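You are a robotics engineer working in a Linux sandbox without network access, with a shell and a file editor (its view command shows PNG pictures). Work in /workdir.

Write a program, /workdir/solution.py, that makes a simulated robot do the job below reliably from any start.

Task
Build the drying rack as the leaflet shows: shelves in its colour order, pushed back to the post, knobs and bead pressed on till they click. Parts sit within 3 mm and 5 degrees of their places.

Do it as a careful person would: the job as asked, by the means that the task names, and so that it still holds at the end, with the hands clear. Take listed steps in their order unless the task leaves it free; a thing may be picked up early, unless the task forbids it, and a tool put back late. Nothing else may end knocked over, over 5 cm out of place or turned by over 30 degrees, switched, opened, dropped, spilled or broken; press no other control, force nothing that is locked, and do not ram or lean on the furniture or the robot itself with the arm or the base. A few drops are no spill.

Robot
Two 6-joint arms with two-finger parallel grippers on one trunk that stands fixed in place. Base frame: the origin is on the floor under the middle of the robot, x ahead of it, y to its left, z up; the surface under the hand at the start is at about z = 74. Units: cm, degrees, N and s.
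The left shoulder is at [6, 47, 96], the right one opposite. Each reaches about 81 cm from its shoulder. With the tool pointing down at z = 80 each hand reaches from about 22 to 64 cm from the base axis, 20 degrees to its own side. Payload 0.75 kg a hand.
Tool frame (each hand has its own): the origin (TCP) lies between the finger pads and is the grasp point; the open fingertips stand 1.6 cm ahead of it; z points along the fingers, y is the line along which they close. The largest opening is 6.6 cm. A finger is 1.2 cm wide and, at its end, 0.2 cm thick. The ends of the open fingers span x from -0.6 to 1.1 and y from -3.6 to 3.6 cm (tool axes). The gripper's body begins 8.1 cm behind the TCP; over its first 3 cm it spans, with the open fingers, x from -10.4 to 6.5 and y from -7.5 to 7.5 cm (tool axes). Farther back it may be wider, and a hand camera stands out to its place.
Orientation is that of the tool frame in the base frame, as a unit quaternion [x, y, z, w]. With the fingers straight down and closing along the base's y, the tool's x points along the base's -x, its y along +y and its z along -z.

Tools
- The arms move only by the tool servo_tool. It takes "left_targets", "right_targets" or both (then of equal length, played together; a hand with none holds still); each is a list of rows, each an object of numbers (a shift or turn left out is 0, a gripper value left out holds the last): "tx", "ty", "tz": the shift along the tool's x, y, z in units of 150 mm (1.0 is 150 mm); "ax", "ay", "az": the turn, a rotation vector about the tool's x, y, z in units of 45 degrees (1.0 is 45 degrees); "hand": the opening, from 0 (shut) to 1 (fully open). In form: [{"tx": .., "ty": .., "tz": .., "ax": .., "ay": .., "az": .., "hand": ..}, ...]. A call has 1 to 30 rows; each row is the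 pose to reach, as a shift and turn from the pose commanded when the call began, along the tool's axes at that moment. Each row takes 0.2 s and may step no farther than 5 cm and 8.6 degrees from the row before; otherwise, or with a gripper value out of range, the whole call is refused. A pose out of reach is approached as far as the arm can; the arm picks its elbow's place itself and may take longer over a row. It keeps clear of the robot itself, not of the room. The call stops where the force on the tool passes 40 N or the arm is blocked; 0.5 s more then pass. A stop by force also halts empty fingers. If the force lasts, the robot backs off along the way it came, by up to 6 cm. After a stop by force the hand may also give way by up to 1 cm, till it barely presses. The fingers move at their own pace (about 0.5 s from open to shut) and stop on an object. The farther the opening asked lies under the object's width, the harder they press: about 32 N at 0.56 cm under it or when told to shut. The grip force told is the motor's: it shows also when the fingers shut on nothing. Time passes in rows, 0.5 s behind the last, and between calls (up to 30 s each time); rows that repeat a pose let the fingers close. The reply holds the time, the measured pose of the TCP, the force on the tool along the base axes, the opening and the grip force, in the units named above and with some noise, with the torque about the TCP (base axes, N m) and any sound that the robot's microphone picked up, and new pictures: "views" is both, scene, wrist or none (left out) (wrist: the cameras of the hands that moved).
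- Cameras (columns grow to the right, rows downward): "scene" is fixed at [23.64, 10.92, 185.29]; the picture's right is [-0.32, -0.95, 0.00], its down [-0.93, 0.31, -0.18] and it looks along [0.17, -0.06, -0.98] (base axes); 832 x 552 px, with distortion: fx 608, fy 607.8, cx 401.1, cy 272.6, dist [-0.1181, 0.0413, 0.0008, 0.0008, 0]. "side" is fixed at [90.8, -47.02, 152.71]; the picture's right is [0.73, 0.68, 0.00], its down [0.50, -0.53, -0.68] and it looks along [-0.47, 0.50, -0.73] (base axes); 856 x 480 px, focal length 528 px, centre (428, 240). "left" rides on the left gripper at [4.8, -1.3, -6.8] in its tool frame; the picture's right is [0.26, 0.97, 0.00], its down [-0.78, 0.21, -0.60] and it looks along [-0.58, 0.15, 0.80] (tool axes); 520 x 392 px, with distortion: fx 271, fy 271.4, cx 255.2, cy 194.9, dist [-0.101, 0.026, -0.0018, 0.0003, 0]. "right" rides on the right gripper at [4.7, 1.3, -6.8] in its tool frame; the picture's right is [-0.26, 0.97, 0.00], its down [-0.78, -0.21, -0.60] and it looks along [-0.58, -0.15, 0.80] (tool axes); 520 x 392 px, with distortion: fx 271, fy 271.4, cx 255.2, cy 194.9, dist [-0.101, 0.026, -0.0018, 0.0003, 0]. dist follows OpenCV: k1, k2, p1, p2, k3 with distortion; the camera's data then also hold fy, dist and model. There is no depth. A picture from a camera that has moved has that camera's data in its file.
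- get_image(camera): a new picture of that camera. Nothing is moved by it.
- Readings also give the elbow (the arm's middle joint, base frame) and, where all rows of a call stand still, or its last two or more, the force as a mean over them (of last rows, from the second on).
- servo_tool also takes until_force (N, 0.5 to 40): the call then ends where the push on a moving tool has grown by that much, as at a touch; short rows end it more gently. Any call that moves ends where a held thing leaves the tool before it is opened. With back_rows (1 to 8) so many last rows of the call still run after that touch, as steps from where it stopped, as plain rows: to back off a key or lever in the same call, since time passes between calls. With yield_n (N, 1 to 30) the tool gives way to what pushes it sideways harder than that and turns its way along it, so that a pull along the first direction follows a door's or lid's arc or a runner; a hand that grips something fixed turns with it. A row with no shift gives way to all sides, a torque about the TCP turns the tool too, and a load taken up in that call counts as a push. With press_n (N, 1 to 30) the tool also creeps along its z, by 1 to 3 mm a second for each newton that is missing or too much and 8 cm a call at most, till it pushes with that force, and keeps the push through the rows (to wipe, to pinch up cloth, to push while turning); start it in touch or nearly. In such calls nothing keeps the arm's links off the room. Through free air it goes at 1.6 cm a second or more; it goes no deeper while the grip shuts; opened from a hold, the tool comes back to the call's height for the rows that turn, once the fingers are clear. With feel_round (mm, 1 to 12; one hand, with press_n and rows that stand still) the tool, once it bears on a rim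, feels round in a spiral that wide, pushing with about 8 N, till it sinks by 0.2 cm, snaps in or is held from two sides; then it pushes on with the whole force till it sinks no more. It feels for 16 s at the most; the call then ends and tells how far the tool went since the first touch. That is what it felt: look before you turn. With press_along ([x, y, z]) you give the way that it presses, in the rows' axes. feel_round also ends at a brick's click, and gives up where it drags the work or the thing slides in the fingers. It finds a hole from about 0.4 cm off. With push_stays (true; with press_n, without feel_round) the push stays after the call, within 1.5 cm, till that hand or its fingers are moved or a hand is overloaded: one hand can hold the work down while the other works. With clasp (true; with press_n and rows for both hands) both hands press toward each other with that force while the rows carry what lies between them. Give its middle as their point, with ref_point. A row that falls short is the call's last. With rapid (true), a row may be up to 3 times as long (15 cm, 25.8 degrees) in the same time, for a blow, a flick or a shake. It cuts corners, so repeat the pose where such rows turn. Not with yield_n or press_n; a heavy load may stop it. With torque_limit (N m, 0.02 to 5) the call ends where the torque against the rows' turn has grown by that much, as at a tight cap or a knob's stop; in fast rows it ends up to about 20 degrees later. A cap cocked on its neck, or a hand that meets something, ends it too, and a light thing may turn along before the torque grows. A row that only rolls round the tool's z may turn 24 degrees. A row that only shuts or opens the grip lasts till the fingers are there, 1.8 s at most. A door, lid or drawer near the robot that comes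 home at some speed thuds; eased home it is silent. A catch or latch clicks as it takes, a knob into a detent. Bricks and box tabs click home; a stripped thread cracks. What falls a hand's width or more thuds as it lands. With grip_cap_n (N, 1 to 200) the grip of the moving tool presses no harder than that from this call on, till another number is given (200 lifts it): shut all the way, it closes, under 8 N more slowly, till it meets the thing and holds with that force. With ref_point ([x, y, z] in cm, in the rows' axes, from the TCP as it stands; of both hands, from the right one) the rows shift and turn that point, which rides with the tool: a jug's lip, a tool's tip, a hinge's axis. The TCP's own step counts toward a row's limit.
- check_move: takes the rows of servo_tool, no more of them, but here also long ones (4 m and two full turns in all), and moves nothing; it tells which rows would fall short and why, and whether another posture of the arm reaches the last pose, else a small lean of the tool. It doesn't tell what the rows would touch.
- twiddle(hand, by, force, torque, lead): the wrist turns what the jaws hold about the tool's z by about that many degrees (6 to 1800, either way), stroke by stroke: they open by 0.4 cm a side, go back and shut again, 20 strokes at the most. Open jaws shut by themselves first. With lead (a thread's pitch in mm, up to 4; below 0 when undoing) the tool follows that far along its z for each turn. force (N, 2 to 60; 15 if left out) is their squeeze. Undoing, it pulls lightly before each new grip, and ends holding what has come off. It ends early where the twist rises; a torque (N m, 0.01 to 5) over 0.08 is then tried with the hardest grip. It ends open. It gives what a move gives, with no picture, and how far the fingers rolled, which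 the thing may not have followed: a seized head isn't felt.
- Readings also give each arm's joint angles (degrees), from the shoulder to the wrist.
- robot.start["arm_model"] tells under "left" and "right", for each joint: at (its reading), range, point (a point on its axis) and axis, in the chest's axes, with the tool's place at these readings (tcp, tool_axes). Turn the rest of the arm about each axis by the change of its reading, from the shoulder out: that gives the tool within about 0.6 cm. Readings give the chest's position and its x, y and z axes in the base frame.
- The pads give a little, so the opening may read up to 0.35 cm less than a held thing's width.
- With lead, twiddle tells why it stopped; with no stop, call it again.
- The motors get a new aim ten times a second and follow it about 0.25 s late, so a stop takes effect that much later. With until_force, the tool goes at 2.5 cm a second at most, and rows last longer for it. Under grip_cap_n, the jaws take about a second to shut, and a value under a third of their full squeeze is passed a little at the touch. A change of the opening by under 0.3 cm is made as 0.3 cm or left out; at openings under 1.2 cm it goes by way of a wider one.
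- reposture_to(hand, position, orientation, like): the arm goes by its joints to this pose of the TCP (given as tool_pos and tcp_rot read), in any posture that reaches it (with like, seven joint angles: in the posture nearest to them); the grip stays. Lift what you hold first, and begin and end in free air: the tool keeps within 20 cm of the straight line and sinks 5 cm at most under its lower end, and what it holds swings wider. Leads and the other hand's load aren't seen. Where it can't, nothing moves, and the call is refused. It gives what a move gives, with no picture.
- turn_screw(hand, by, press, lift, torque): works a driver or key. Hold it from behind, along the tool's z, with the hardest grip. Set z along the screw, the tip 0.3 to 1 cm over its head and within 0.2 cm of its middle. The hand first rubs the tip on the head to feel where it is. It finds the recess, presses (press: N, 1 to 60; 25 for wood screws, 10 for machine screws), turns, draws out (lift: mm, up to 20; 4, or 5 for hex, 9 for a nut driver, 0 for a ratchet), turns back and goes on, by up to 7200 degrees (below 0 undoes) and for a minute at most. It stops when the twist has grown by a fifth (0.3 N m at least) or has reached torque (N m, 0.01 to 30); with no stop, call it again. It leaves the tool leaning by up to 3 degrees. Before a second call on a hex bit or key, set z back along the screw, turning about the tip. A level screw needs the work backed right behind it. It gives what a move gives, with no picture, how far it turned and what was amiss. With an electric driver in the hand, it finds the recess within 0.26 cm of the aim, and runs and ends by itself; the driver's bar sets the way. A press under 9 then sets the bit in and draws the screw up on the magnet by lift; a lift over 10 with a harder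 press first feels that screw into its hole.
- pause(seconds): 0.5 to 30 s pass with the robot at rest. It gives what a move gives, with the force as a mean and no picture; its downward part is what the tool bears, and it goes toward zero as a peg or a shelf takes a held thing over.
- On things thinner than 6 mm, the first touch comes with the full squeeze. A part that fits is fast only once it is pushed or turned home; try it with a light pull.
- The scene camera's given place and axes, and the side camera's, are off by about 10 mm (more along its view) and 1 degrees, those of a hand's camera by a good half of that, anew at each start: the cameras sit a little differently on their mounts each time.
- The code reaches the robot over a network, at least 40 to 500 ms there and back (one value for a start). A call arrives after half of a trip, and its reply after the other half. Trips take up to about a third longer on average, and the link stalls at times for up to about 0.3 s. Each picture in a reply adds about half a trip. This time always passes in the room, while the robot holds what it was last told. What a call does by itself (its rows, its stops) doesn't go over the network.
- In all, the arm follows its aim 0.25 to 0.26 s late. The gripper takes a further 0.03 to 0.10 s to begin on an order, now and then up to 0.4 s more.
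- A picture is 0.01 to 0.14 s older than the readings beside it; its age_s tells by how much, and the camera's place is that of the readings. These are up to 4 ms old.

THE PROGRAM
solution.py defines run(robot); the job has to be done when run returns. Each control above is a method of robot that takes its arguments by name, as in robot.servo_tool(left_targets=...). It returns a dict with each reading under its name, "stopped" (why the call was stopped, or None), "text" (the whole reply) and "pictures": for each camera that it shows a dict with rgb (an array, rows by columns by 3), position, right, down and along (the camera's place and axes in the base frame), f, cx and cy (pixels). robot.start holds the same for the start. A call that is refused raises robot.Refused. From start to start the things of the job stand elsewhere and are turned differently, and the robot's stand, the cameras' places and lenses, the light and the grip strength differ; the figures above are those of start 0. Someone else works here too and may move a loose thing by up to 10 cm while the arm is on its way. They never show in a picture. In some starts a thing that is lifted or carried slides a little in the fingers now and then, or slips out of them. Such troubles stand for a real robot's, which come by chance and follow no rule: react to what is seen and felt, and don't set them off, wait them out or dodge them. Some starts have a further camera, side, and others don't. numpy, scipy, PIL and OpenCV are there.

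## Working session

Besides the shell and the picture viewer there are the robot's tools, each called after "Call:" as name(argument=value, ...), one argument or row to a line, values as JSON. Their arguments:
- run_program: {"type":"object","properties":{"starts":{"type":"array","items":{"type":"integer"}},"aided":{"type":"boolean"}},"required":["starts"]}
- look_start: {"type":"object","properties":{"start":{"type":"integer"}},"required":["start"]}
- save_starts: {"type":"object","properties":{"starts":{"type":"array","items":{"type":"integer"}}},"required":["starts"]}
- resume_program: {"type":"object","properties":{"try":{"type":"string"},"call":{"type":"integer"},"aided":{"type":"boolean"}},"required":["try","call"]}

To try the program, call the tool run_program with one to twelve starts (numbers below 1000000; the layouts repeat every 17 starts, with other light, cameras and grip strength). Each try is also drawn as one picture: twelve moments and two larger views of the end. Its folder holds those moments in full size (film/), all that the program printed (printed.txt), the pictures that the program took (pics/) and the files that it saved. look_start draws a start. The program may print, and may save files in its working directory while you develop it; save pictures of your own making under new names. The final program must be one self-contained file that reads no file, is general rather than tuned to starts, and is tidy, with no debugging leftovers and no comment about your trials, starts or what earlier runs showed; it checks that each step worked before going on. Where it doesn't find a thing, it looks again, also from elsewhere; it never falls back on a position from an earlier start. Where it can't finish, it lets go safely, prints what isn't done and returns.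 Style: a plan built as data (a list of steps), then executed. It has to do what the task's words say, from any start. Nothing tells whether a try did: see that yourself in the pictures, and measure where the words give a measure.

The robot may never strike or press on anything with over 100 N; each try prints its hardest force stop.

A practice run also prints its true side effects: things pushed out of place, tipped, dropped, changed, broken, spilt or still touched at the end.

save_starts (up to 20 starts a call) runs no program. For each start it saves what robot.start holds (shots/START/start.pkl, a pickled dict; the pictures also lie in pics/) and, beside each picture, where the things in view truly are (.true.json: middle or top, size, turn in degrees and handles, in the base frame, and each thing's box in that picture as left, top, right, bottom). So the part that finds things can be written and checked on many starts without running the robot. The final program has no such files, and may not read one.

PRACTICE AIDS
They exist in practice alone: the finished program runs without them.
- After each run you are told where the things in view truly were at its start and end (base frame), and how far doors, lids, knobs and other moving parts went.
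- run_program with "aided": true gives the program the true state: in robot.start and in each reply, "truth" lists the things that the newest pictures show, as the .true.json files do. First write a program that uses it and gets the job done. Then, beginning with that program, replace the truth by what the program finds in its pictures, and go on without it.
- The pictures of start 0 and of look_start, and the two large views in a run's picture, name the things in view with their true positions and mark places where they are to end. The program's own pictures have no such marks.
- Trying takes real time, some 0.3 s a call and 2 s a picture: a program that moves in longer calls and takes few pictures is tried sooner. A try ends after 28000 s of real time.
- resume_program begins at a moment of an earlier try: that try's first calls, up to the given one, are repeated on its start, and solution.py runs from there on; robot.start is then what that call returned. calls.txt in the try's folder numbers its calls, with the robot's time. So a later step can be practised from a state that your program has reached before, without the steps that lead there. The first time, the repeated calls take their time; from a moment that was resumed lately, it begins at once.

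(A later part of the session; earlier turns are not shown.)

Call:
run_program(
  starts=[15],
  aided=true,
)

```text
start 15: the program ran to its end; ended at 55 s after 24 calls; force stops 0; side effects: none; picture: runs/003_start15/film.png
truly, at the start (base frame, cm): rack base middle [49.6, -3.4, 75.0], turned -90.0 degrees; side panel middle [49.0, 38.1, 85.4], turned -90.0 degrees; side panel middle [49.0, -44.1, 85.4], turned 90.0 degrees; stop post middle [45.5, 14.5, 82.1], turned -90.0 degrees; yoke middle [51.8, -30.0, 76.0], turned -90.0 degrees; handle rod middle [52.1, 22.9, 76.1], turned 0.0 degrees; slatted shelf middle [32.2, 18.7, 75.5], turned -90.0 degrees; slatted shelf middle [32.2, -39.3, 75.5], turned -90.0 degrees; slatted shelf middle [31.0, 40.8, 75.5], turned 169.0 degrees; slatted shelf middle [32.2, -24.7, 75.5], turned -90.0 degrees; end bead middle [45.1, -20.5, 75.7], turned -180.0 degrees; shelf knob middle [46.1, 18.3, 75.5], turned 0.0 degrees; shelf knob middle [34.8, -13.0, 74.9], turned -35.0 degrees; shelf knob middle [58.1, 26.2, 74.9], turned 79.0 degrees; shelf knob middle [45.0, -36.0, 75.5], turned 90.0 degrees; rack board middle [39.0, 26.0, 75.1], turned -90.0 degrees
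truly, at the end (base frame, cm): rack base middle [49.6, -3.4, 75.0], turned -90.0 degrees; side panel middle [49.0, 38.1, 85.4], turned -90.0 degrees; side panel middle [49.0, -44.1, 85.4], turned 90.0 degrees; stop post middle [45.5, 14.5, 82.1], turned -90.0 degrees; yoke middle [51.8, -30.0, 76.0], turned -90.0 degrees; handle rod middle [52.1, 22.9, 76.1], turned 0.0 degrees; slatted shelf middle [32.2, 18.7, 75.5], turned -90.0 degrees; slatted shelf middle [32.2, -39.3, 75.5], turned -90.0 degrees; slatted shelf middle [31.0, 40.8, 75.5], turned 169.0 degrees; slatted shelf middle [32.2, -24.7, 75.5], turned -90.0 degrees; end bead middle [45.1, -20.5, 75.7], turned -180.0 degrees; shelf knob middle [46.1, 18.3, 75.5], turned 0.0 degrees; shelf knob middle [34.8, -13.0, 74.9], turned -35.0 degrees; shelf knob middle [58.1, 26.2, 74.9], turned 79.0 degrees; shelf knob middle [45.0, -36.0, 75.5], turned 90.0 degrees; rack board middle [39.0, -32.0, 75.1], turned -90.0 degrees
eft joints allow a turn about the tool's z of: [330.0, -20.0]
chest position: [-0.01, 0.02, 95.99]
chest axes: [[1.0, 0.0, 0.0], [0.0, 1.0, 0.0], [0.0, 0.0, 1.0]]
left cmd [ 40.  20. 104.] err [-0.06 -0.05 -1.06] [ 0.9  1.1 -0.1] F [-0.5, -1.0, -3.9] None t 8.0 real 4.3
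left cmd [45.  3. 88.] err [0.01 0.35 0.27] [ 0.2 -0.   0.3] F [-5.0, 7.0, 0.8] None t 10.6 real 4.8
left cmd [ 42.  16. 100.] err [ 0.1  -0.37 -0.88] [ 0.4  0.7 -0.4] F [5.6, -7.3, 0.9] None t 12.9 real 3.2
left cmd [29. 19. 84.] err [ 0.29 -0.25  0.69] [-1.  -0.8  0.3] F [0.5, -0.7, 4.2] None t 15.3 real 4.5
left cmd [22. 19. 80.] err [ 1.7  -0.45  1.43] [-1.   8.4  0.1] F [1.3, -0.9, 3.2] None t 17.2 real 3.8
left cmd [ 32.  19. 100.] err [ 4.18  0.11 -0.73] [-0.2  8.7 -0.1] F [-6.8, 5.3, -2.1] None t 19.8 real 3.9
left cmd [46. 26. 96.] err [ 3.34 -0.13 -2.82] [-0.6  8.9 -0.1] F [-10.1, 5.4, -1.3] None t 22.1 real 2.6
left cmd [50. 26. 86.] err [ 2.12 -0.16 -3.  ] [-0.9  8.9  0. ] F [2.4, -0.2, 2.9] None t 23.9 real 2.4
left cmd [ 46.  26. 100.] err [ 4.03  0.2  -4.8 ] [ 0.1 10.9  0. ] F [-0.3, 0.3, -4.1] None t 25.9 real 2.7
left cmd [ 34.  30. 100.] err [ 4.41  0.   -1.76] [ 0.1  9.8 -0.1] F [6.5, -4.8, 0.7] None t 27.9 real 3.5
left cmd [36. 35. 90.] err [ 2.91 -0.31 -0.94] [-1.   8.4 -0.3] F [1.7, -1.1, 2.9] None t 29.9 real 5.4
left cmd [36. 38. 98.] err [ 3.86 -0.04 -1.89] [-0.3  9.5 -0. ] F [3.1, -4.0, -3.4] None t 31.6 real 2.9
left cmd [ 40.  38. 104.] err [ 4.58 -0.01 -2.11] [-0.7  8.7 -0.1] F [-6.9, 2.1, -3.6] None t 34.1 real 5.0
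right cmd [ 43. -20.  82.] err [0.12 0.25 0.61] [ 0.6 -0.2  0.1] F [-0.8, -0.3, 2.9] None t 36.8 real 4.2
right cmd [ 50. -28.  86.] err [-0.18  0.18  0.17] [ 0.3  0.1 -0. ] F [-8.7, -4.6, -1.0] None t 38.7 real 3.9
right cmd [ 42. -26.  80.] err [0.4  0.38 0.7 ] [ 0.6 -0.3 -0.2] F [1.9, 1.8, 2.8] None t 41.4 real 4.4
right cmd [ 40. -24.  98.] err [-0.21 -0.03 -1.03] [-0.7  0.9  0.3] F [-0.2, 1.2, -5.7] None t 43.9 real 3.3
right cmd [ 44. -30.  96.] err [-0.21  0.07  0.21] [ 0.6 -0.   0.4] F [-6.0, -5.7, -0.5] None t 46.5 real 4.6
right cmd [ 44. -33.  86.] err [0.23 0.33 0.49] [ 0.9 -0.6  0.2] F [1.3, 2.5, 1.8] None t 48.4 real 3.0
right cmd [ 44. -30. 100.] err [-0.04  0.09 -1.02] [-1.   1.1  0. ] F [2.2, 2.0, -2.4] None t 50.5 real 2.3
right cmd [ 36. -44. 100.] err [ 0.01  0.18 -0.07] [ 0.8  0.5 -0. ] F [5.3, 2.3, 1.4] None t 53.1 real 3.8
right cmd [ 35. -44.  86.] err [0.62 0.27 3.4 ] [ 0.3  3.4 -0.4] F [2.9, -0.1, 5.9] None t 55.3 real 3.9
```

```bash
cd /workdir/runs/003_start15; ls . pics film; head -c 300 printed.txt; echo; sed -n 3,30p printed.txt | cut -c1-250; cat calls.txt | head -8 | cut -c1-300
```

```text
.:
calls.txt
film
film.png
log.pkl
pics
printed.txt
solution.py

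film:
00_0s.png
01_5s.png
02_11s.png
03_11s.png
04_17s.png
05_24s.png
06_30s.png
07_37s.png
08_44s.png
09_44s.png
10_50s.png
11_55s.png

pics:
000_left.json
000_left.png
000_right.json
000_right.png
000_scene.json
000_scene.png
000_side.json
000_side.png
001_left.json
001_left.png
002_left.json
002_left.png
005_left.json
005_left.png
008_left.json
008_left.png
009_left.json
009_left.png
013_left.json
013_left.png
017_left.json
017_left.png
019_left.json
019_left.png
020_left.json
020_left.png
021_right.json
021_right.png
023_right.json
023_right.png
024_right.json
024_right.png
027_right.json
027_right.png
028_right.json
028_right.png
031_right.json
031_right.png
032_right.json
032_right.png
/workdir/runs/003_start15 True 2 3.13.15 (main, Aug  5 2026, 12:25:43) [GCC 15.3.0]
[{'name': 'rack base', 'centre': [49.6, -3.4, 75.0], 'size': [17.6, 15.2, 2.0], 'yaw': -90.0, 'tilt': 0, 'foot_top_z': [74.0, 76.0]}, {'name': 'side panel', 'centre': [49.0, 38.1, 85.4], 'size': [1.7, 11.0, 21.5], 'y
left cmd [ 50.  15. 108.] err [-0.06  0.    0.74] [-0.9 -0.7 -0. ] F [-0.5, -1.3, 2.6] None t 3.1 real 5.0
left cmd [ 56.   8. 100.] err [-0.13  0.35  0.19] [0.  0.3 0.1] F [-4.5, 5.7, 1.2] None t 5.2 real 3.0
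time: 5.2
left_tool_pos: [55.87, 8.35, 100.19]
left_tcp_rot: [0.159, 0.722, -0.146, 0.658]
left_contact_force: [-4.5, 5.7, 1.2]
left_mean force: [-5.34, 5.0, 1.63]
left_moment: [0.05, 0.11, -0.08]
left_grip_width: 6.6
left_gripper_force: 0.0
left_joint angles: [43.6, 28.5, 0.0, 97.1, -146.0, 34.8, 152.9]
left_elbow: [20.2, 33.52, 119.5]
right_tool_pos: [36.87, -19.71, 104.04]
right_tcp_rot: [0.0, 1.0, -0.005, -0.005]
right_contact_force: [-0.3, -0.4, -0.4]
right_mean force: [-0.35, -0.53, -0.56]
right_moment: [0.09, -0.03, 0.0]
right_grip_width: 6.6
right_gripper_force: 0.0
right_joint angles: [41.5, 10.9, 0.0, 79.7, 0.0, 90.3, 41.4]
right_elbow: [14.61, -39.41, 124.29]
left joints allow a turn about the tool's z of: [330.0, -20.0]
chest position: [-0.01, 0.02, 95.99]
chest axes: [[1.0, 0.0, 0.0], [0.0, 1.0, 0.0], [0.0, 0.0, 1.0]]
left cmd [ 40.  20. 104.] err [-0.06 -0.05 -1.06] [ 0.9  1.1 -0.1] F [-0.5, -1.0, -3.9] None t 8.0 real 4.3
left cmd [45.  3. 88.] err [0.01 0.35 0.27] [ 0.2 -0.   0.3] F [-5.0, 7.0, 0.8] None t 10.6 real 4.8
left cmd [ 42.  16. 100.] err [ 0.1  -0.37 -0.88] [ 0.4  0.7 -0.4] F [5.6, -7.3, 0.9] None t 12.9 real 3.2
left cmd [29. 19. 84.] err [ 0.29 -0.25  0.69] [-1.  -0.8  0.3] F [0.5, -0.7, 4.2] None t 15.3 real 4.5
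1 3.1 s servo_tool
2 5.2 s servo_tool
3 8.0 s servo_tool
4 10.6 s servo_tool
5 12.9 s servo_tool
6 15.3 s servo_tool
7 17.2 s servo_tool
8 19.8 s servo_tool
```

```bash
cd /workdir; cat > dev/mont.py <<'EOF'
import cv2,sys,numpy as np
def mont(files,out,cols=2,sc=1.0):
    ims=[]
    for f in files:
        im=cv2.imread(f) if isinstance(f,str) else f
        if sc!=1: im=cv2.resize(im,None,fx=sc,fy=sc,interpolation=cv2.INTER_CUBIC if sc>1 else cv2.INTER_AREA)
        if isinstance(f,str): cv2.putText(im,f.split('/')[-1][:-4],(3,14),0,0.5,(0,255,255),1)
        ims.append(im)
    H=max(i.shape[0] for i in ims);W=max(i.shape[1] for i in ims)
    ims=[cv2.copyMakeBorder(i,0,H-i.shape[0],0,W-i.shape[1],0) for i in ims]
    while len(ims)%cols: ims.append(np.zeros_like(ims[0]))
    cv2.imwrite(out,np.vstack([np.hstack(ims[i:i+cols]) for i in range(0,len(ims),cols)]))
if __name__=='__main__':
    mont(sys.argv[4:],sys.argv[1],int(sys.argv[2]),float(sys.argv[3]))
EOF
P=runs/003_start15/pics; python3 dev/mont.py v/a.png 3 1 $P/00[12589]_left.png $P/01?_left.png $P/020_left.png; python3 dev/mont.py v/b.png 3 1 $P/0[23]?_right.png
```

```text
(no output)
```

View /workdir/v/a.png

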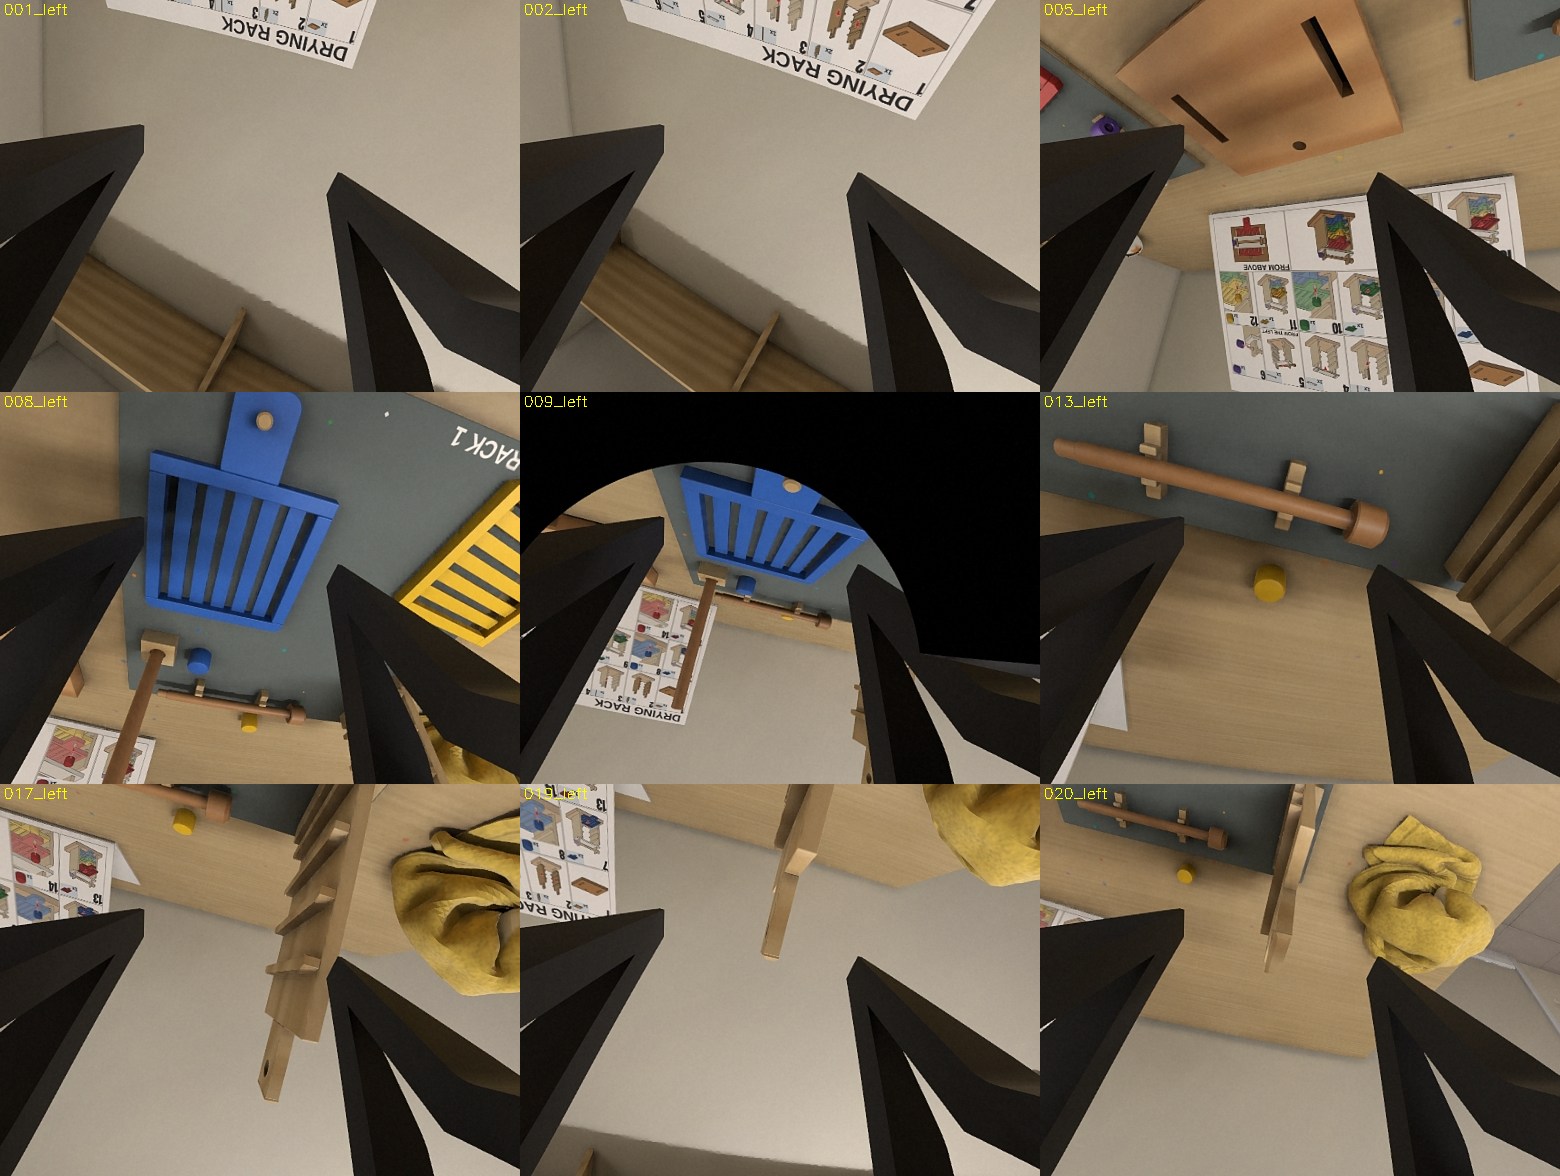

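View /workdir/v/b.png

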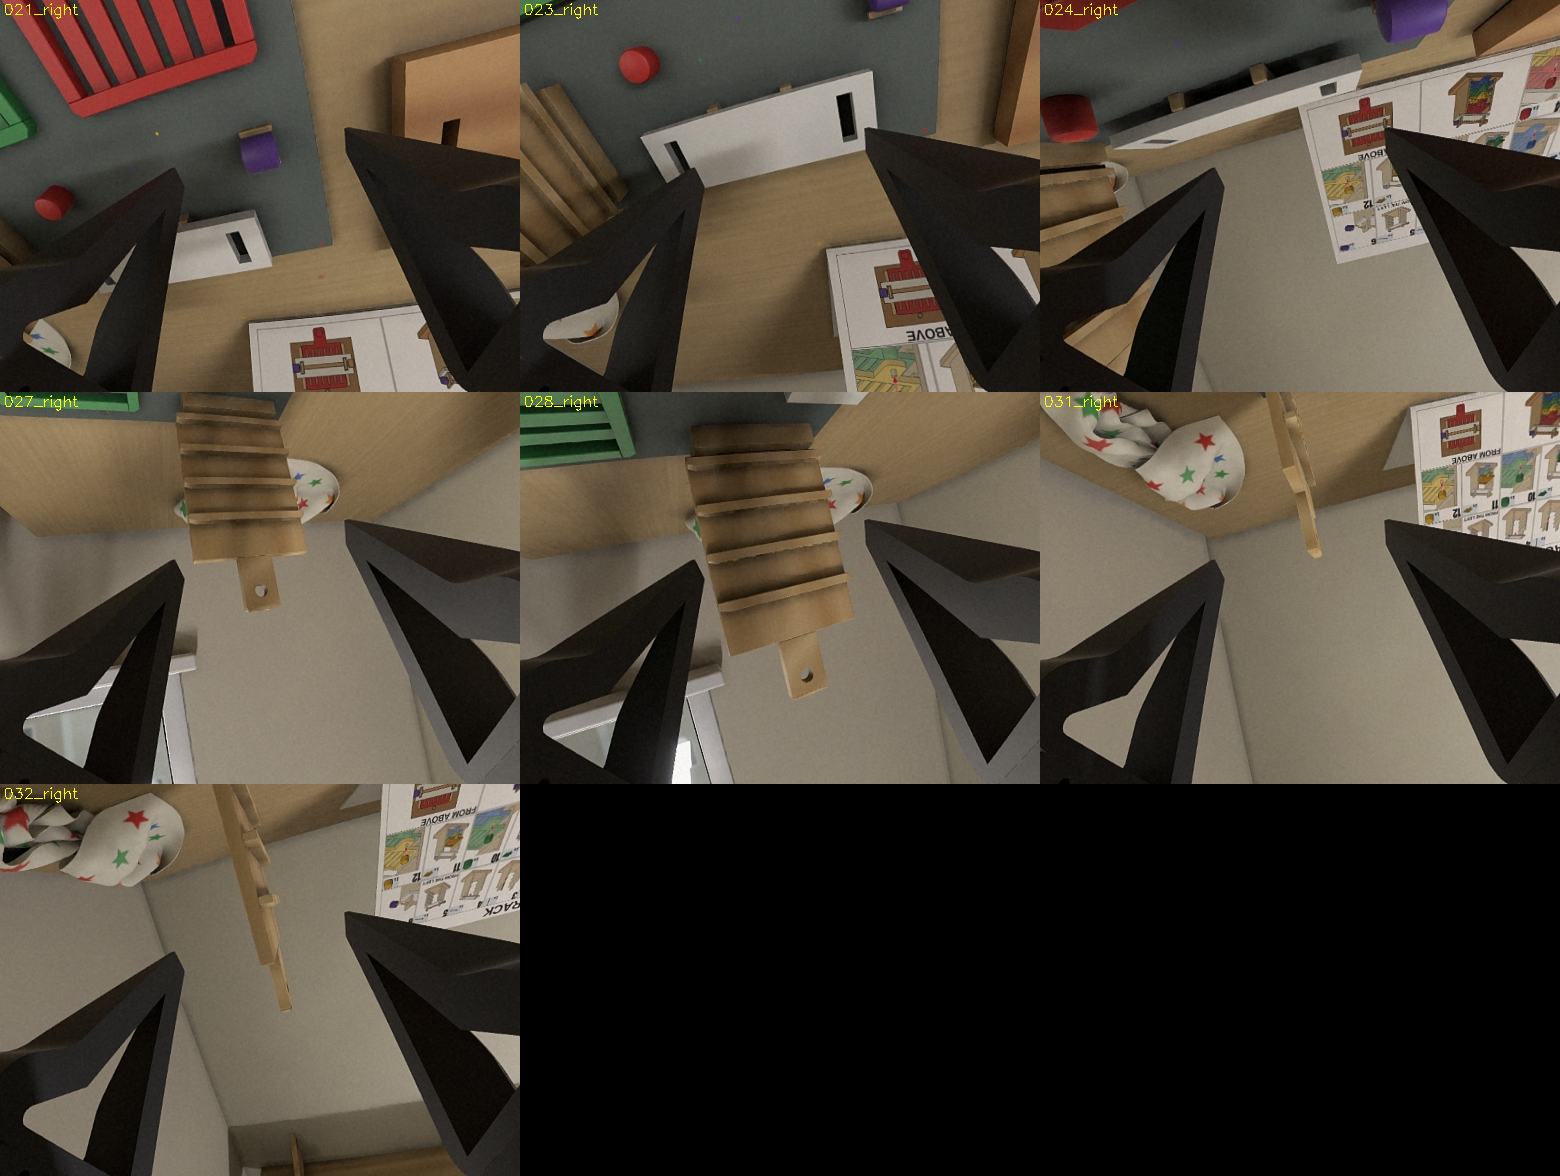

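```bash
cd /workdir; mkdir -p src; cat > src/a_geom.py <<'EOF'
# ---------------------------------------------------------------- geometry
# Lengths are in cm, angles in radians; a pose is a 4 x 4 matrix.

EX, EY, EZ = np.eye(3)
DEG = np.pi / 180


def unit(v):
    v = np.asarray(v, float)
    return v / np.linalg.norm(v, axis=-1, keepdims=True)


def norm(v):
    return float(np.linalg.norm(v))


def wrap(a):
    return (a + np.pi) % (2 * np.pi) - np.pi


def skew(v):
    return np.array([[0, -v[2], v[1]], [v[2], 0, -v[0]], [-v[1], v[0], 0.0]])


def rot(w):
    """Rotation matrix of a rotation vector."""
    return cv2.Rodrigues(np.asarray(w, float))[0]


def rotvec(R):
    return Rotation.from_matrix(R).as_rotvec()


def pose(p=(0, 0, 0), R=None):
    T = np.eye(4)
    T[:3, 3] = p
    if R is not None:
        T[:3, :3] = R
    return T


def shift(x=0.0, y=0.0, z=0.0):
    return pose((x, y, z))


def turn(axis, angle):
    return pose(R=rot(np.asarray(axis, float) * angle))


def inv(T):
    return pose(-T[:3, :3].T @ T[:3, 3], T[:3, :3].T)


def apply(T, points):
    return np.asarray(points, float) @ T[:3, :3].T + T[:3, 3]


def moved(T, d):
    """The pose shifted along the axes of the frame that it is given in."""
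    return pose(T[:3, 3] + np.asarray(d, float), T[:3, :3])


def frame(p, z, y):
    """The pose at p whose z axis is z and whose y axis is nearest to y."""
    z = unit(z)
    y = unit(np.asarray(y, float) - z * np.dot(y, z))
    return pose(p, np.c_[np.cross(y, z), y, z])


def flat(x, y, z, yaw):
    return pose((x, y, z), rot(EZ * yaw))


def yaw_of(T):
    return float(np.arctan2(T[1, 0], T[0, 0]))


def heading(angle):
    return np.array([np.cos(angle), np.sin(angle), 0.0])


def gap(A, B):
    """Distance and angle between two poses."""
    return norm(A[:3, 3] - B[:3, 3]), norm(rotvec(A[:3, :3].T @ B[:3, :3]))


def blend(A, B, t):
    """The pose a share t of the way from A to B."""
    R = A[:3, :3] @ rot(rotvec(A[:3, :3].T @ B[:3, :3]) * t)
    return pose(A[:3, 3] + (B[:3, 3] - A[:3, 3]) * t, R)


def nudge(T, d):
    """The pose shifted by d[:3] and turned about its own origin by d[3:]."""
    return pose(T[:3, 3] + d[:3], rot(d[3:]) @ T[:3, :3])


def offset(A, B):
    """The six numbers that nudge A to B."""
    return np.r_[B[:3, 3] - A[:3, 3], rotvec(B[:3, :3] @ A[:3, :3].T)]


# -------------------------------------------------------------- kinematics

SIDE = {"left": 1, "right": -1}
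OTHER = {"left": "right", "right": "left"}
UPPER_ARM = np.array([6.0, 0.0, 30.0])
FOREARM = 30.0
HAND_LENGTH = 19.97
JOINT_LOW = np.array([-175, -104, 2, -175, -105, -175]) * DEG
JOINT_HIGH = np.array([175, 70, 178, 175, 126, 175]) * DEG


def shoulder(hand):
    return np.array([6.0, 47.0 * SIDE[hand], 96.0])


def about_y(a):
    c, s = math.cos(a), math.sin(a)
    return np.array([[c, 0, s], [0, 1, 0], [-s, 0, c]])


def about_z(a):
    c, s = math.cos(a), math.sin(a)
    return np.array([[c, -s, 0], [s, c, 0], [0, 0, 1]])


def chain(hand, q):
    """Tool pose, and a point on and the direction of each joint's axis."""
    p0 = shoulder(hand)
    R0 = about_z(q[0])
    R1 = R0 @ about_y(q[1])
    elbow = p0 + R1 @ UPPER_ARM
    R2 = R1 @ about_y(q[2])
    wrist = elbow + R2[:, 2] * FOREARM
    R3 = R2 @ about_z(q[3])
    R5 = R3 @ about_y(q[4]) @ about_z(q[5])
    points = np.array([p0, p0, elbow, wrist, wrist, wrist])
    axes = np.array([EZ, R0[:, 1], R0[:, 1], R2[:, 2], R3[:, 1], R5[:, 2]])
    return pose(wrist + R5[:, 2] * HAND_LENGTH, R5), points, axes


def forward(hand, q):
    return chain(hand, q)[0]


def jacobian(hand, q):
    """Shift and turn of the tool for each joint's turn."""
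    T, points, axes = chain(hand, q)
    return np.r_[np.cross(axes, T[:3, 3] - points).T, axes.T]


def inverse(hand, T, near=None):
    """Joint angles for a tool pose with the elbow up, or None if out of reach."""
    w = T[:3, 3] - T[:3, 2] * HAND_LENGTH - shoulder(hand)
    upper, bend = math.hypot(UPPER_ARM[0], UPPER_ARM[2]), math.atan2(UPPER_ARM[0], UPPER_ARM[2])
    out = math.hypot(w[0], w[1])
    c = (out * out + w[2] * w[2] - upper * upper - FOREARM ** 2) / (2 * upper * FOREARM)
    if abs(c) > 1:
        return None
    knee = math.acos(c)
    lift = math.atan2(out, w[2]) - math.atan2(FOREARM * math.sin(knee), upper + FOREARM * c)
    q = np.array([math.atan2(w[1], w[0]), lift - bend, knee + bend, 0, 0, 0])
    W = (about_z(q[0]) @ about_y(q[1] + q[2])).T @ T[:3, :3]
    q[3] = math.atan2(W[1, 2], W[0, 2])
    q[4] = math.acos(min(1.0, max(-1.0, W[2, 2])))
    q[5] = math.atan2(W[2, 1], -W[2, 0])
    if near is not None:
        if abs(wrap(q[3] - near[3])) > np.pi / 2 and near[4] < 0.5:
            q[3:] = q[3] + np.pi, -q[4], q[5] + np.pi
        q[[3, 5]] = near[[3, 5]] + wrap(q[[3, 5]] - near[[3, 5]])
    return q


def joints_of(reply, hand):
    """The joint readings, with the same sense of turning for both arms."""
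    a = np.array(reply[hand + "_joint angles"]) * DEG
    s = -SIDE[hand]
    return np.array([s * a[0], a[1], a[3], s * a[4], a[5], s * a[6]])


def tool_of(reply, hand):
    return pose(reply[hand + "_tool_pos"], Rotation.from_quat(reply[hand + "_tcp_rot"]).as_matrix())
EOF
cat > src/_head.py <<'EOF'
import math

import cv2
import numpy as np
from scipy.spatial.transform import Rotation
EOF
cat > dev/lib.py <<'EOF'
import glob,os
_here='/workdir/src'
for _f in ['_head.py']+sorted(os.path.basename(f) for f in glob.glob(_here+'/[a-y]_*.py')):
    exec(compile(open(_here+'/'+_f).read(),_here+'/'+_f,'exec'),globals())
import pickle,json,sys,time
np.set_printoptions(precision=2,suppress=True,linewidth=200)
EOF
cat > dev/t1.py <<'EOF'
from lib import *
st,log=pickle.load(open('/workdir/runs/003_start15/log.pkl','rb'))
for h,C,r in log:
    q=joints_of(r,h); T=tool_of(r,h)
    qi=inverse(h,T,q); qc=inverse(h,C,q)
    W=np.r_[r[h+'_mean force'],np.array(r[h+'_moment'])*100]
    tau=jacobian(h,q).T@W/100
    s=''
    if r['pictures'] and h in r['pictures']:
        p=r['pictures'][h]; Cm=pose(p['position'],np.c_[p['right'],p['down'],p['along']]); X=inv(T)@Cm; s=str(X[:3,3])+str(rotvec(X[:3,:3])/DEG)
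    print(h[0],offset(forward(h,q),T)[:3],'dq',(qi-qc)/DEG if qc is not None else None,'tau',tau,s)
for k in range(17):
    d=pickle.load(open(f'/workdir/shots/{k}/start.pkl','rb'))
    for h in SIDE:
        p=d['pictures'][h]; Cm=pose(p['position'],np.c_[p['right'],p['down'],p['along']]); X=inv(tool_of(d,h))@Cm
        if k<6: print(k,h,X[:3,3],rotvec(X[:3,:3])/DEG,p['f'],p['cx'],p['cy'],p['dist'],p['rgb'].shape, d['arm_model'][h]['point'][1])
EOF
cd dev; python3 t1.py
```

```text
l [-0.01  0.06 -0.02] dq [-0.02 -0.56 -0.13  0.99  0.09 -1.26] tau [-0.2  -0.65 -1.04  0.05  0.21 -0.07] [ 4.77 -1.26 -6.78][-30.97 -23.97  72.31]
l [-0.01  0.05  0.02] dq [ 0.19 -0.81  0.77 -0.07 -0.34 -0.01] tau [ 0.35 -1.22  0.82 -0.17  0.24  0.01] [ 4.75 -1.29 -6.76][-31.05 -23.91  72.28]
l [ 0.    0.05 -0.01] dq [-0.05  1.06  0.42 -0.12 -0.03  0.02] tau [-0.34  1.59  1.11 -0.28 -0.1   0.  ] 
l [-0.04 -0.   -0.01] dq [ 0.18 -0.65  0.58  0.22  0.16 -0.16] tau [ 0.23  0.59  2.51  0.03  1.72 -0.01] [ 4.77 -1.25 -6.78][-30.92 -24.1   72.38]
l [0.01 0.05 0.01] dq [-0.11  1.33 -0.37 -0.25 -0.28  0.26] tau [-0.63  0.02 -2.43 -0.02 -1.94 -0.01] 
l [-0.01  0.02  0.02] dq [ 0.12 -0.97 -0.19 -0.04 -0.15 -0.19] tau [ 0.14 -1.04 -0.95  0.07 -0.04  0.  ] [ 4.79 -1.27 -6.77][-31.   -23.95  72.63]Traceback (most recent call last):
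  File "/workdir/dev/t1.py", line 6, in <module>
    W=np.r_[r[h+'_mean force'],np.array(r[h+'_moment'])*100]
            ~^^^^^^^^^^^^^^^^^
KeyError: 'left_mean force'
```

```bash
cd /workdir/dev; sed -i "s/r\[h+'_mean force'\]/r[h+'_contact_force']/" t1.py; python3 t1.py | tail -n +7; python3 -c "
import pickle
st,log=pickle.load(open('/workdir/runs/003_start15/log.pkl','rb'))
print(log[6][2]['text'][-700:]); print(log[6][2].keys())
print(log[-1][2]['text'][-400:])"
```

```text
l [-0.    0.08  0.01] dq [ 7.76 -6.02 -1.49 -8.46 -7.36 16.06] tau [ 0.14 -1.26 -1.14  0.34  0.06 -0.02] [ 4.78 -1.28 -6.75][-30.91 -24.02  72.44]
l [-0.06  0.02  0.04] dq [  7.17   9.96 -11.87  -5.76   8.48   7.8 ] tau [-0.29  0.41  2.48  0.1   1.49 -0.  ] 
l [-0.05 -0.03 -0.  ] dq [  3.44  13.14 -15.51  -4.18  10.31   3.96] tau [ 0.25  0.78  3.    0.18  2.05 -0.03] 
l [-0.   -0.    0.02] dq [  2.88  10.45 -12.96  -6.14   9.85   6.04] tau [ 0.41 -1.56 -1.33  0.13 -0.26  0.01] [ 4.75 -1.25 -6.79][-30.96 -23.97  72.55]
l [-0.01  0.04  0.03] dq [  4.72  15.22 -14.74  -5.48   9.02   5.89] tau [ 0.06  1.77  1.07 -0.04 -0.17  0.01] 
l [-0.01  0.01 -0.01] dq [  9.62  11.39 -10.45 -12.06   2.76  15.76] tau [-0.45  0.12 -2.32  0.15 -1.39  0.07] 
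l [-0.03  0.01 -0.01] dq [  8.51   1.75  -7.63  -4.5  -13.99  10.85] tau [-0.29 -1.03 -1.52  0.31  0.12  0.02] [ 4.77 -1.27 -6.78][-30.85 -23.97  72.43]
l [-0.    0.06  0.02] dq [ 10.08   7.53  -8.68  -2.92 -13.7    7.06] tau [-0.99  1.09 -0.22  0.15 -0.65  0.01] [ 4.77 -1.31 -6.77][-31.05 -23.87  72.37]
l [0.01 0.   0.  ] dq [  4.14  13.66 -12.32  -4.68   6.49   5.6 ] tau [ 0.21  0.81  2.75  0.06  1.36 -0.02] [ 4.76 -1.28 -6.77][-30.9  -23.88  72.46]
r [ 0.04 -0.03  0.07] dq [ 0.02 -0.53 -0.42  0.39  0.43 -0.3 ] tau [ 0.12 -1.09 -0.31  0.04  0.29 -0.01] [ 4.78  1.19 -6.8 ][-25.42 -33.42 100.89]
r [-0.03 -0.02  0.  ] dq [ 0.13 -0.33  0.22  0.4   0.08 -0.03] tau [-0.32  1.27  3.28 -0.15  1.78 -0.03] [ 4.79  1.19 -6.79][-25.41 -33.42 100.82]
r [0.01 0.01 0.07] dq [-0.1  -1.04 -0.74  0.83 -0.79 -1.11] tau [ 0.26 -1.38 -1.43 -0.37  0.33 -0.  ] [ 4.78  1.18 -6.8 ][-25.46 -33.39 100.75]
r [-0.03  0.01 -0.01] dq [ 0.07  0.87  0.76  0.07 -0.56 -0.02] tau [ 0.51  2.13  1.6   0.46 -0.08  0.01] 
r [ 0.02 -0.06  0.05] dq [ 0.16 -0.78  0.52  0.3  -0.39 -0.18] tau [-1.02  0.06  2.2   0.52  1.37 -0.  ] [ 4.79  1.18 -6.82][-25.61 -33.55 100.67]
r [-0.03 -0.03  0.02] dq [ 0.06 -0.66 -0.41  0.14 -0.2  -0.16] tau [ 0.65 -0.83 -1.09 -0.33 -0.13 -0.01] [ 4.79  1.18 -6.79][-25.56 -33.57 100.64]
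r [-0.01 -0.02 -0.03] dq [0.12 1.38 0.16 0.04 0.04 0.07] tau [ 0.35  1.06 -0.09  0.1  -0.65  0.02] 
r [-0.01 -0.01 -0.02] dq [-0.04  0.24 -0.23  1.84  0.13 -1.14] tau [ 0.44 -0.03 -1.78 -0.02 -0.82  0.  ] [ 4.8   1.18 -6.8 ][-25.44 -33.38 100.71]
r [-0.04  0.02  0.01] dq [  0.22 -22.51  -1.41   3.95 -26.25  -7.7 ] tau [-0.15 -1.75 -2.34 -0.04  1.14  0.  ] [ 4.79  1.17 -6.79][-25.54 -33.34 100.73]
0 left [ 4.78 -1.3  -6.77] [-31.08 -24.01  72.49] 271.0 255.2 194.9 [-0.1   0.03 -0.    0.    0.  ] (392, 520, 3) [6.0, 47.0, 0.0]
0 right [ 4.78  1.18 -6.8 ] [-25.72 -33.53 100.77] 271.0 255.2 194.9 [-0.1   0.03 -0.    0.    0.  ] (392, 520, 3) [6.0, -47.0, 0.0]
1 left [ 4.84 -1.26 -6.73] [-31.04 -24.02  72.41] 271.0 255.2 194.9 [-0.1   0.03 -0.    0.    0.  ] (392, 520, 3) [6.0, 47.0, 0.0]
1 right [ 4.77  1.2  -6.79] [-25.51 -33.51 100.75] 271.0 255.2 194.9 [-0.1   0.03 -0.    0.    0.  ] (392, 520, 3) [6.0, -47.0, 0.0]
2 left [ 4.73 -1.26 -6.74] [-31.18 -23.91  72.38] 271.0 255.2 194.9 [-0.1   0.03 -0.    0.    0.  ] (392, 520, 3) [6.0, 47.0, 0.0]
2 right [ 4.77  1.21 -6.77] [-25.79 -33.45 100.79] 271.0 255.2 194.9 [-0.1   0.03 -0.    0.    0.  ] (392, 520, 3) [6.0, -47.0, 0.0]
3 left [ 4.78 -1.25 -6.77] [-31.13 -24.02  72.43] 271.0 255.2 194.9 [-0.1   0.03 -0.    0.    0.  ] (392, 520, 3) [6.0, 47.0, 0.0]
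3 right [ 4.8   1.19 -6.82] [-25.7  -33.41 100.72] 271.0 255.2 194.9 [-0.1   0.03 -0.    0.    0.  ] (392, 520, 3) [6.0, -47.0, 0.0]
4 left [ 4.78 -1.29 -6.75] [-31.2  -24.02  72.4 ] 271.0 255.2 194.9 [-0.1   0.03 -0.    0.    0.  ] (392, 520, 3) [6.0, 47.0, 0.0]
4 right [ 4.79  1.18 -6.82] [-25.58 -33.4  100.75] 271.0 255.2 194.9 [-0.1   0.03 -0.    0.    0.  ] (392, 520, 3) [6.0, -47.0, 0.0]
5 left [ 4.75 -1.23 -6.76] [-31.27 -24.02  72.43] 271.0 255.2 194.9 [-0.1   0.03 -0.    0.    0.  ] (392, 520, 3) [6.0, 47.0, 0.0]
5 right [ 4.78  1.17 -6.81] [-25.73 -33.34 100.85] 271.0 255.2 194.9 [-0.1   0.03 -0.    0.    0.  ] (392, 520, 3) [6.0, -47.0, 0.0]

left_joint angles: [78.4, 15.3, 0.0, 134.4, -63.5, 40.5, 132.5]
left_elbow: [8.79, 33.58, 123.4]
left hand out of reach, approached as far as the arm can: row 6 (row 6: the arm would meet the robot's body; short by 1.6 cm and 9.0 degrees)
right_tool_pos: [36.87, -19.71, 104.04]
right_tcp_rot: [0.0, 1.0, -0.005, -0.005]
right_contact_force: [-0.3, 0.0, -0.3]
right_moment: [0.05, -0.04, -0.01]
right_grip_width: 6.6
right_gripper_force: 0.0
right_joint angles: [41.5, 10.9, 0.0, 79.7, 0.0, 90.3, 41.4]
right_elbow: [14.61, -39.41, 124.29]
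left joints allow a turn about the tool's z of: [0.0, 0.0]
chest position: [-0.01, 0.02, 95.99]
chest axes: [[1.0, 0.0, 0.0], [0.0, 1.0, 0.0], [0.0, 0.0, 1.0]]
dict_keys(['stopped', 'text', 'time', 'left_tool_pos', 'left_tcp_rot', 'left_contact_force', 'left_moment', 'left_grip_width', 'left_gripper_force', 'left_joint angles', 'left_elbow', 'left hand out of reach, approached as far as the arm can', 'right_tool_pos', 'right_tcp_rot', 'right_contact_force', 'right_moment', 'right_grip_width', 'right_gripper_force', 'right_joint angles', 'right_elbow', "left joints allow a turn about the tool's z of", 'chest position', 'chest axes', 'truth', 'pictures'])
ngles: [16.4, -3.6, 0.0, 168.7, -160.6, 52.4, 174.9]
right_elbow: [9.88, -45.91, 126.3]
right hand out of reach, approached as far as the arm can: row 5 (row 5: joint 6 at its end (1 is at the shoulder); short by 3.0 cm and 4.0 degrees)
right joints allow a turn about the tool's z of: [0.0, -350.0]
chest position: [-0.01, 0.02, 95.99]
chest axes: [[1.0, 0.0, 0.0], [0.0, 1.0, 0.0], [0.0, 0.0, 1.0]]
```

```bash
cd /workdir; cat > dev/xbot.py <<'EOF'
from lib import *
CAM={'left':pose([4.77,-1.27,-6.77],rot(np.array([-31.0,-23.97,72.43])*DEG)),'right':pose([4.79,1.18,-6.80],rot(np.array([-25.55,-33.43,100.75])*DEG))}
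def tool(p, az, tilt, roll=0):
    a,t=np.radians([az,tilt])
    return frame(p,[np.cos(a)*np.sin(t),np.sin(a)*np.sin(t),-np.cos(t)],[-np.sin(a),np.cos(a),0])@turn(EZ,roll*DEG)
def aim(h,target,az,tilt,roll=0,dist=14,up=0.3):
    """tool pose with given orientation so that the target is seen at dist"""
    T=tool([0,0,0],az,tilt,roll); C=T@CAM[h]
    d=C[:3,:3]@unit([0,-up,1])
    return moved(T,np.array(target)-d*dist-C[:3,3])
class Bot:
    def __init__(s, robot):
        s.robot=robot; s.r=robot.start; s.log=[]
        s.cmd={h:tool_of(s.r,h) for h in SIDE}
    def go(s,h,T,hand=None,views=None,step=4.0,hold=1,quiet=False,**kw):
        while True:
            D=inv(s.cmd[h])@T
            rv=rotvec(D[:3,:3])/DEG; t=D[:3,3]
            n=max(1,int(np.ceil(max(norm(t)/step,norm(rv)/8.4))))
            m=min(n,26)
            rows=[dict(zip(('tx','ty','tz','ax','ay','az'),map(float,np.r_[t/15,rv/45]*k/n))) for k in range(1,m+1)]
            if hand is not None:
                for r in rows: r['hand']=hand
            if m==n: rows+= [rows[-1]]*hold
            t0=time.time()
            k=dict(kw)
            if views and m==n: k['views']=views
            s.r=s.robot.servo_tool(**{h+'_targets':rows},**k)
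            s.cmd[h]=s.cmd[h]@pose(t*m/n,rot(rv*m/n*DEG))
            P=tool_of(s.r,h)
            bad=[str(v) for kk,v in s.r.items() if 'reach' in kk]
            if not quiet or bad or s.r['stopped']: print(len(s.log),h,'cmd',s.cmd[h][:3,3],'err',offset(s.cmd[h],P)*[1,1,1,57,57,57],'F',s.r[h+'_contact_force'],'w',s.r[h+'_grip_width'],s.r['stopped'],bad,'t',s.r['time'])
            s.log.append((h,s.cmd[h].copy(),s.r))
            if bad or s.r['stopped']: s.cmd[h]=P
            if m==n or s.r['stopped']: return s.r
    def pic(s,cam):
        r=s.robot.get_image(camera=cam); s.log.append((cam,None,r)); return r
    def save(s):
        pickle.dump((s.robot.start,s.log),open('log.pkl','wb'))
EOF
cat > dev/x2.py <<'EOF'
import sys; sys.path.insert(0,'/workdir/dev')
from xbot import *
L,R='left','right'
SEQ=[
 (L,aim(L,[32,19,75],0,-10,dist=17),1),
 (L,aim(L,[28,19,75],-30,-25,dist=12),1),
 (L,aim(L,[30,19,75],-90,20,dist=14),1),
 (L,aim(L,[27,19,75],-90,25,dist=13),1),
 (L,tool([32,24,100],-45,0),0),
 (L,aim(L,[49,38,84],60,20,dist=20),1),
 (L,aim(L,[49,38,93],60,30,dist=14),1),
 (L,aim(L,[46,38,86],20,20,dist=16),1),
 (L,aim(L,[46,38,79],10,20,dist=15),1),
 (L,tool([36,34,100],0,0),0),
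 (L,aim(L,[52,23,76],0,-10,dist=17),1),
 (L,tool([42,26,100],0,0),0),
 (L,aim(L,[45.5,14.5,89],-45,30,dist=13),1),
 (L,tool([36,22,104],-30,0),0),
 (L,tool([38,12,100],-30,20),0),
 (L,aim(L,[49.6,-3.4,76],-40,10,dist=22),1),
 (L,aim(L,[49.6,2.4,76],-40,15,dist=13),1),
 (L,tool([38,12,104],-30,20),0),
 (L,tool([36,20,104],0,0),0),
 (R,aim(R,[45.1,-20.5,75.7],0,0,dist=12),1),
 (R,aim(R,[45.1,-20.5,75.7],80,15,dist=12),1),
 (R,aim(R,[51.8,-30,76],0,-10,dist=17),1),
 (R,tool([42,-26,92],0,0),0),
 (R,aim(R,[45.1,-20.5,75.7],-70,15,dist=12),1),
 (R,aim(R,[49,-44,84],-60,25,dist=19),1),
 (R,aim(R,[49,-44,79],-60,25,dist=15),1),
 (R,aim(R,[49,-44,93],-60,35,dist=14),1),
 (R,tool([38,-28,104],0,0),0),
 (R,aim(R,[32,-24.7,75],20,-15,dist=16),1),
 (R,aim(R,[49.6,-3.4,76],40,10,dist=22),1),
 (R,aim(R,[55,-3.4,76],40,20,dist=13),1),
 (R,tool([38,-20,104],0,0),0),
 (L,tool([36,8,104],0,0),0),
 (R,aim(R,[36,8,111],80,45,dist=28),1),
 (L,tool([36,8,104],-90,0),0),
 (R,aim(R,[36,8,111],80,45,dist=28),1),
]
def run(robot):
    b=Bot(robot)
    for h,T,v in SEQ: b.go(h,T,views='wrist' if v else None,quiet=True)
    b.pic('scene'); b.pic('side')
    b.go(L,tool([36,20,100],0,0))
    # joint-space steps
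    q0=inverse(L,b.cmd[L])
    for j in range(6):
        for d in [3,3.3,3.6,3,2.4,1.8,1.2,0.6,0]:
            q=q0.copy(); q[j]+=d*DEG
            b.go(L,forward(L,q),quiet=True,hold=0)
    for i in range(4):
        b.log.append((L,b.cmd[L].copy(),robot.pause(seconds=1.0)))
    b.save()
if __name__=='__main__':
    for h,T,v in SEQ:
        q=inverse(h,T); print(h,T[:3,3],None if q is None else q/DEG)
EOF
cd dev; python3 x2.py
```

```text
left [32.81 18.82 84.22] [-42.95  22.49 103.27  -7.71  61.81 -38.85]
left [30.43 17.88 78.74] [-46.41  37.57  92.42  -7.13  74.23 -13.  ]
left [30.07 21.02 81.08] [-38.5   13.28 129.78 -34.15  28.48  80.56]
left [27.16 20.85 80.16] [-39.93  12.28 136.95 -54.56  23.44  99.48]
left [ 32.  24. 100.] [-41.5   -1.24 103.07   0.    78.17   3.5 ]
left [46.48 32.76 94.71] [-28.54  15.59  93.5   21.12  71.61 -95.4 ]
left [47.41 35.4  98.63] [-29.07  13.27  91.98  30.96  76.37 -96.98]
left [42.95 36.79 93.62] [-22.35   0.48 116.4   17.65  49.43 -52.27]
left [43.39 37.53 85.85] [-19.17   8.33 124.    18.66  31.4  -43.75]
left [ 36.  34. 100.] [-23.43  -4.94 107.33   0.    77.61 -23.43]
left [52.81 22.82 85.22] [-25.69  48.65  53.72  -4.32  86.67 -25.1 ]
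left [ 42.  26. 100.] [-30.26  11.72  86.3    0.    81.98 -30.26]
left [43.99 16.23 93.98] [-37.47  11.56 103.93  -6.58  34.9   11.94]
left [ 36.  22. 104.] [-39.81   5.95  86.43   0.    87.62  -9.81]
left [ 38.  12. 100.] [-50.45  10.75  89.99   7.88  60.66 -23.19]
left [45.51 -0.76 89.29] [-51.02  58.23  27.43   1.91  84.51 -11.03]
left [48.99  3.12 81.41] [-46.1   52.93  53.74   1.85  58.43  -6.86]
left [ 38.  12. 104.] [-50.45   9.8   83.6    7.41  67.94 -22.1 ]
left [ 36.  20. 104.] [-41.99   8.51  83.04   0.    88.45 -41.99]
right [ 45.95 -20.61  80.18] [33.45 36.64 86.37  0.   57.   33.45]
right [ 45.15 -20.86  80.25] [ 28.83  30.89  98.72  17.47  42.2  -63.32]
right [ 52.61 -29.66  85.18] [19.1  41.96 66.4   3.3  81.12 18.32]
right [ 42. -26.  92.] [30.26 15.68 96.43  0.   67.89 30.26]
right [ 44.88 -20.21  80.25] [ 40.45  38.75  83.71 -15.69  63.76 118.19]
right [ 46.45 -38.55  93.41] [ 23.51  12.29 102.39 -27.59  65.05  95.27]
right [ 47.53 -41.14  85.56] [ 19.44  20.05 107.94 -31.93  51.77  99.47]
right [ 47.31 -40.94  98.32] [ 24.19   9.19 100.23 -37.15  70.9   96.84]
right [ 38. -28. 104.] [30.7   2.43 90.91  0.   86.66 30.7 ]
right [ 33.49 -23.89  83.08] [ 37.56  23.39 105.37   4.92  65.65  14.96]
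right [45.41 -5.9  89.25] [46.61 40.64 60.78 -1.23 68.65  6.96]
right [53.96 -4.3  81.27] [41.88 56.57 47.88 -0.78 55.57  2.21]
right [ 38. -20. 104.] [40.16 11.52 78.92  0.   89.57 40.16]
left [ 36.   8. 104.] [-52.43  28.36  53.16   0.    98.48 -52.43]
right [ 31.76  -8.44 121.69] [ 46.6   -0.87  71.96  24.35  70.77 -33.47]
left [ 36.   8. 104.] [-52.43  28.36  53.16   0.    98.48  37.57]
right [ 31.76  -8.44 121.69] [ 46.6   -0.87  71.96  24.35  70.77 -33.47]
```

```bash
cd /workdir; sed -i 's/aim(L,\[28,19,75\],-30,-25,dist=12)/aim(L,[28,19,75],30,-20,dist=12)/' dev/x2.py; cat > solution.py <<'EOF'
import sys; sys.path.insert(0,'/workdir/dev')
from x2 import run
EOF
```

```text
(no output)
```

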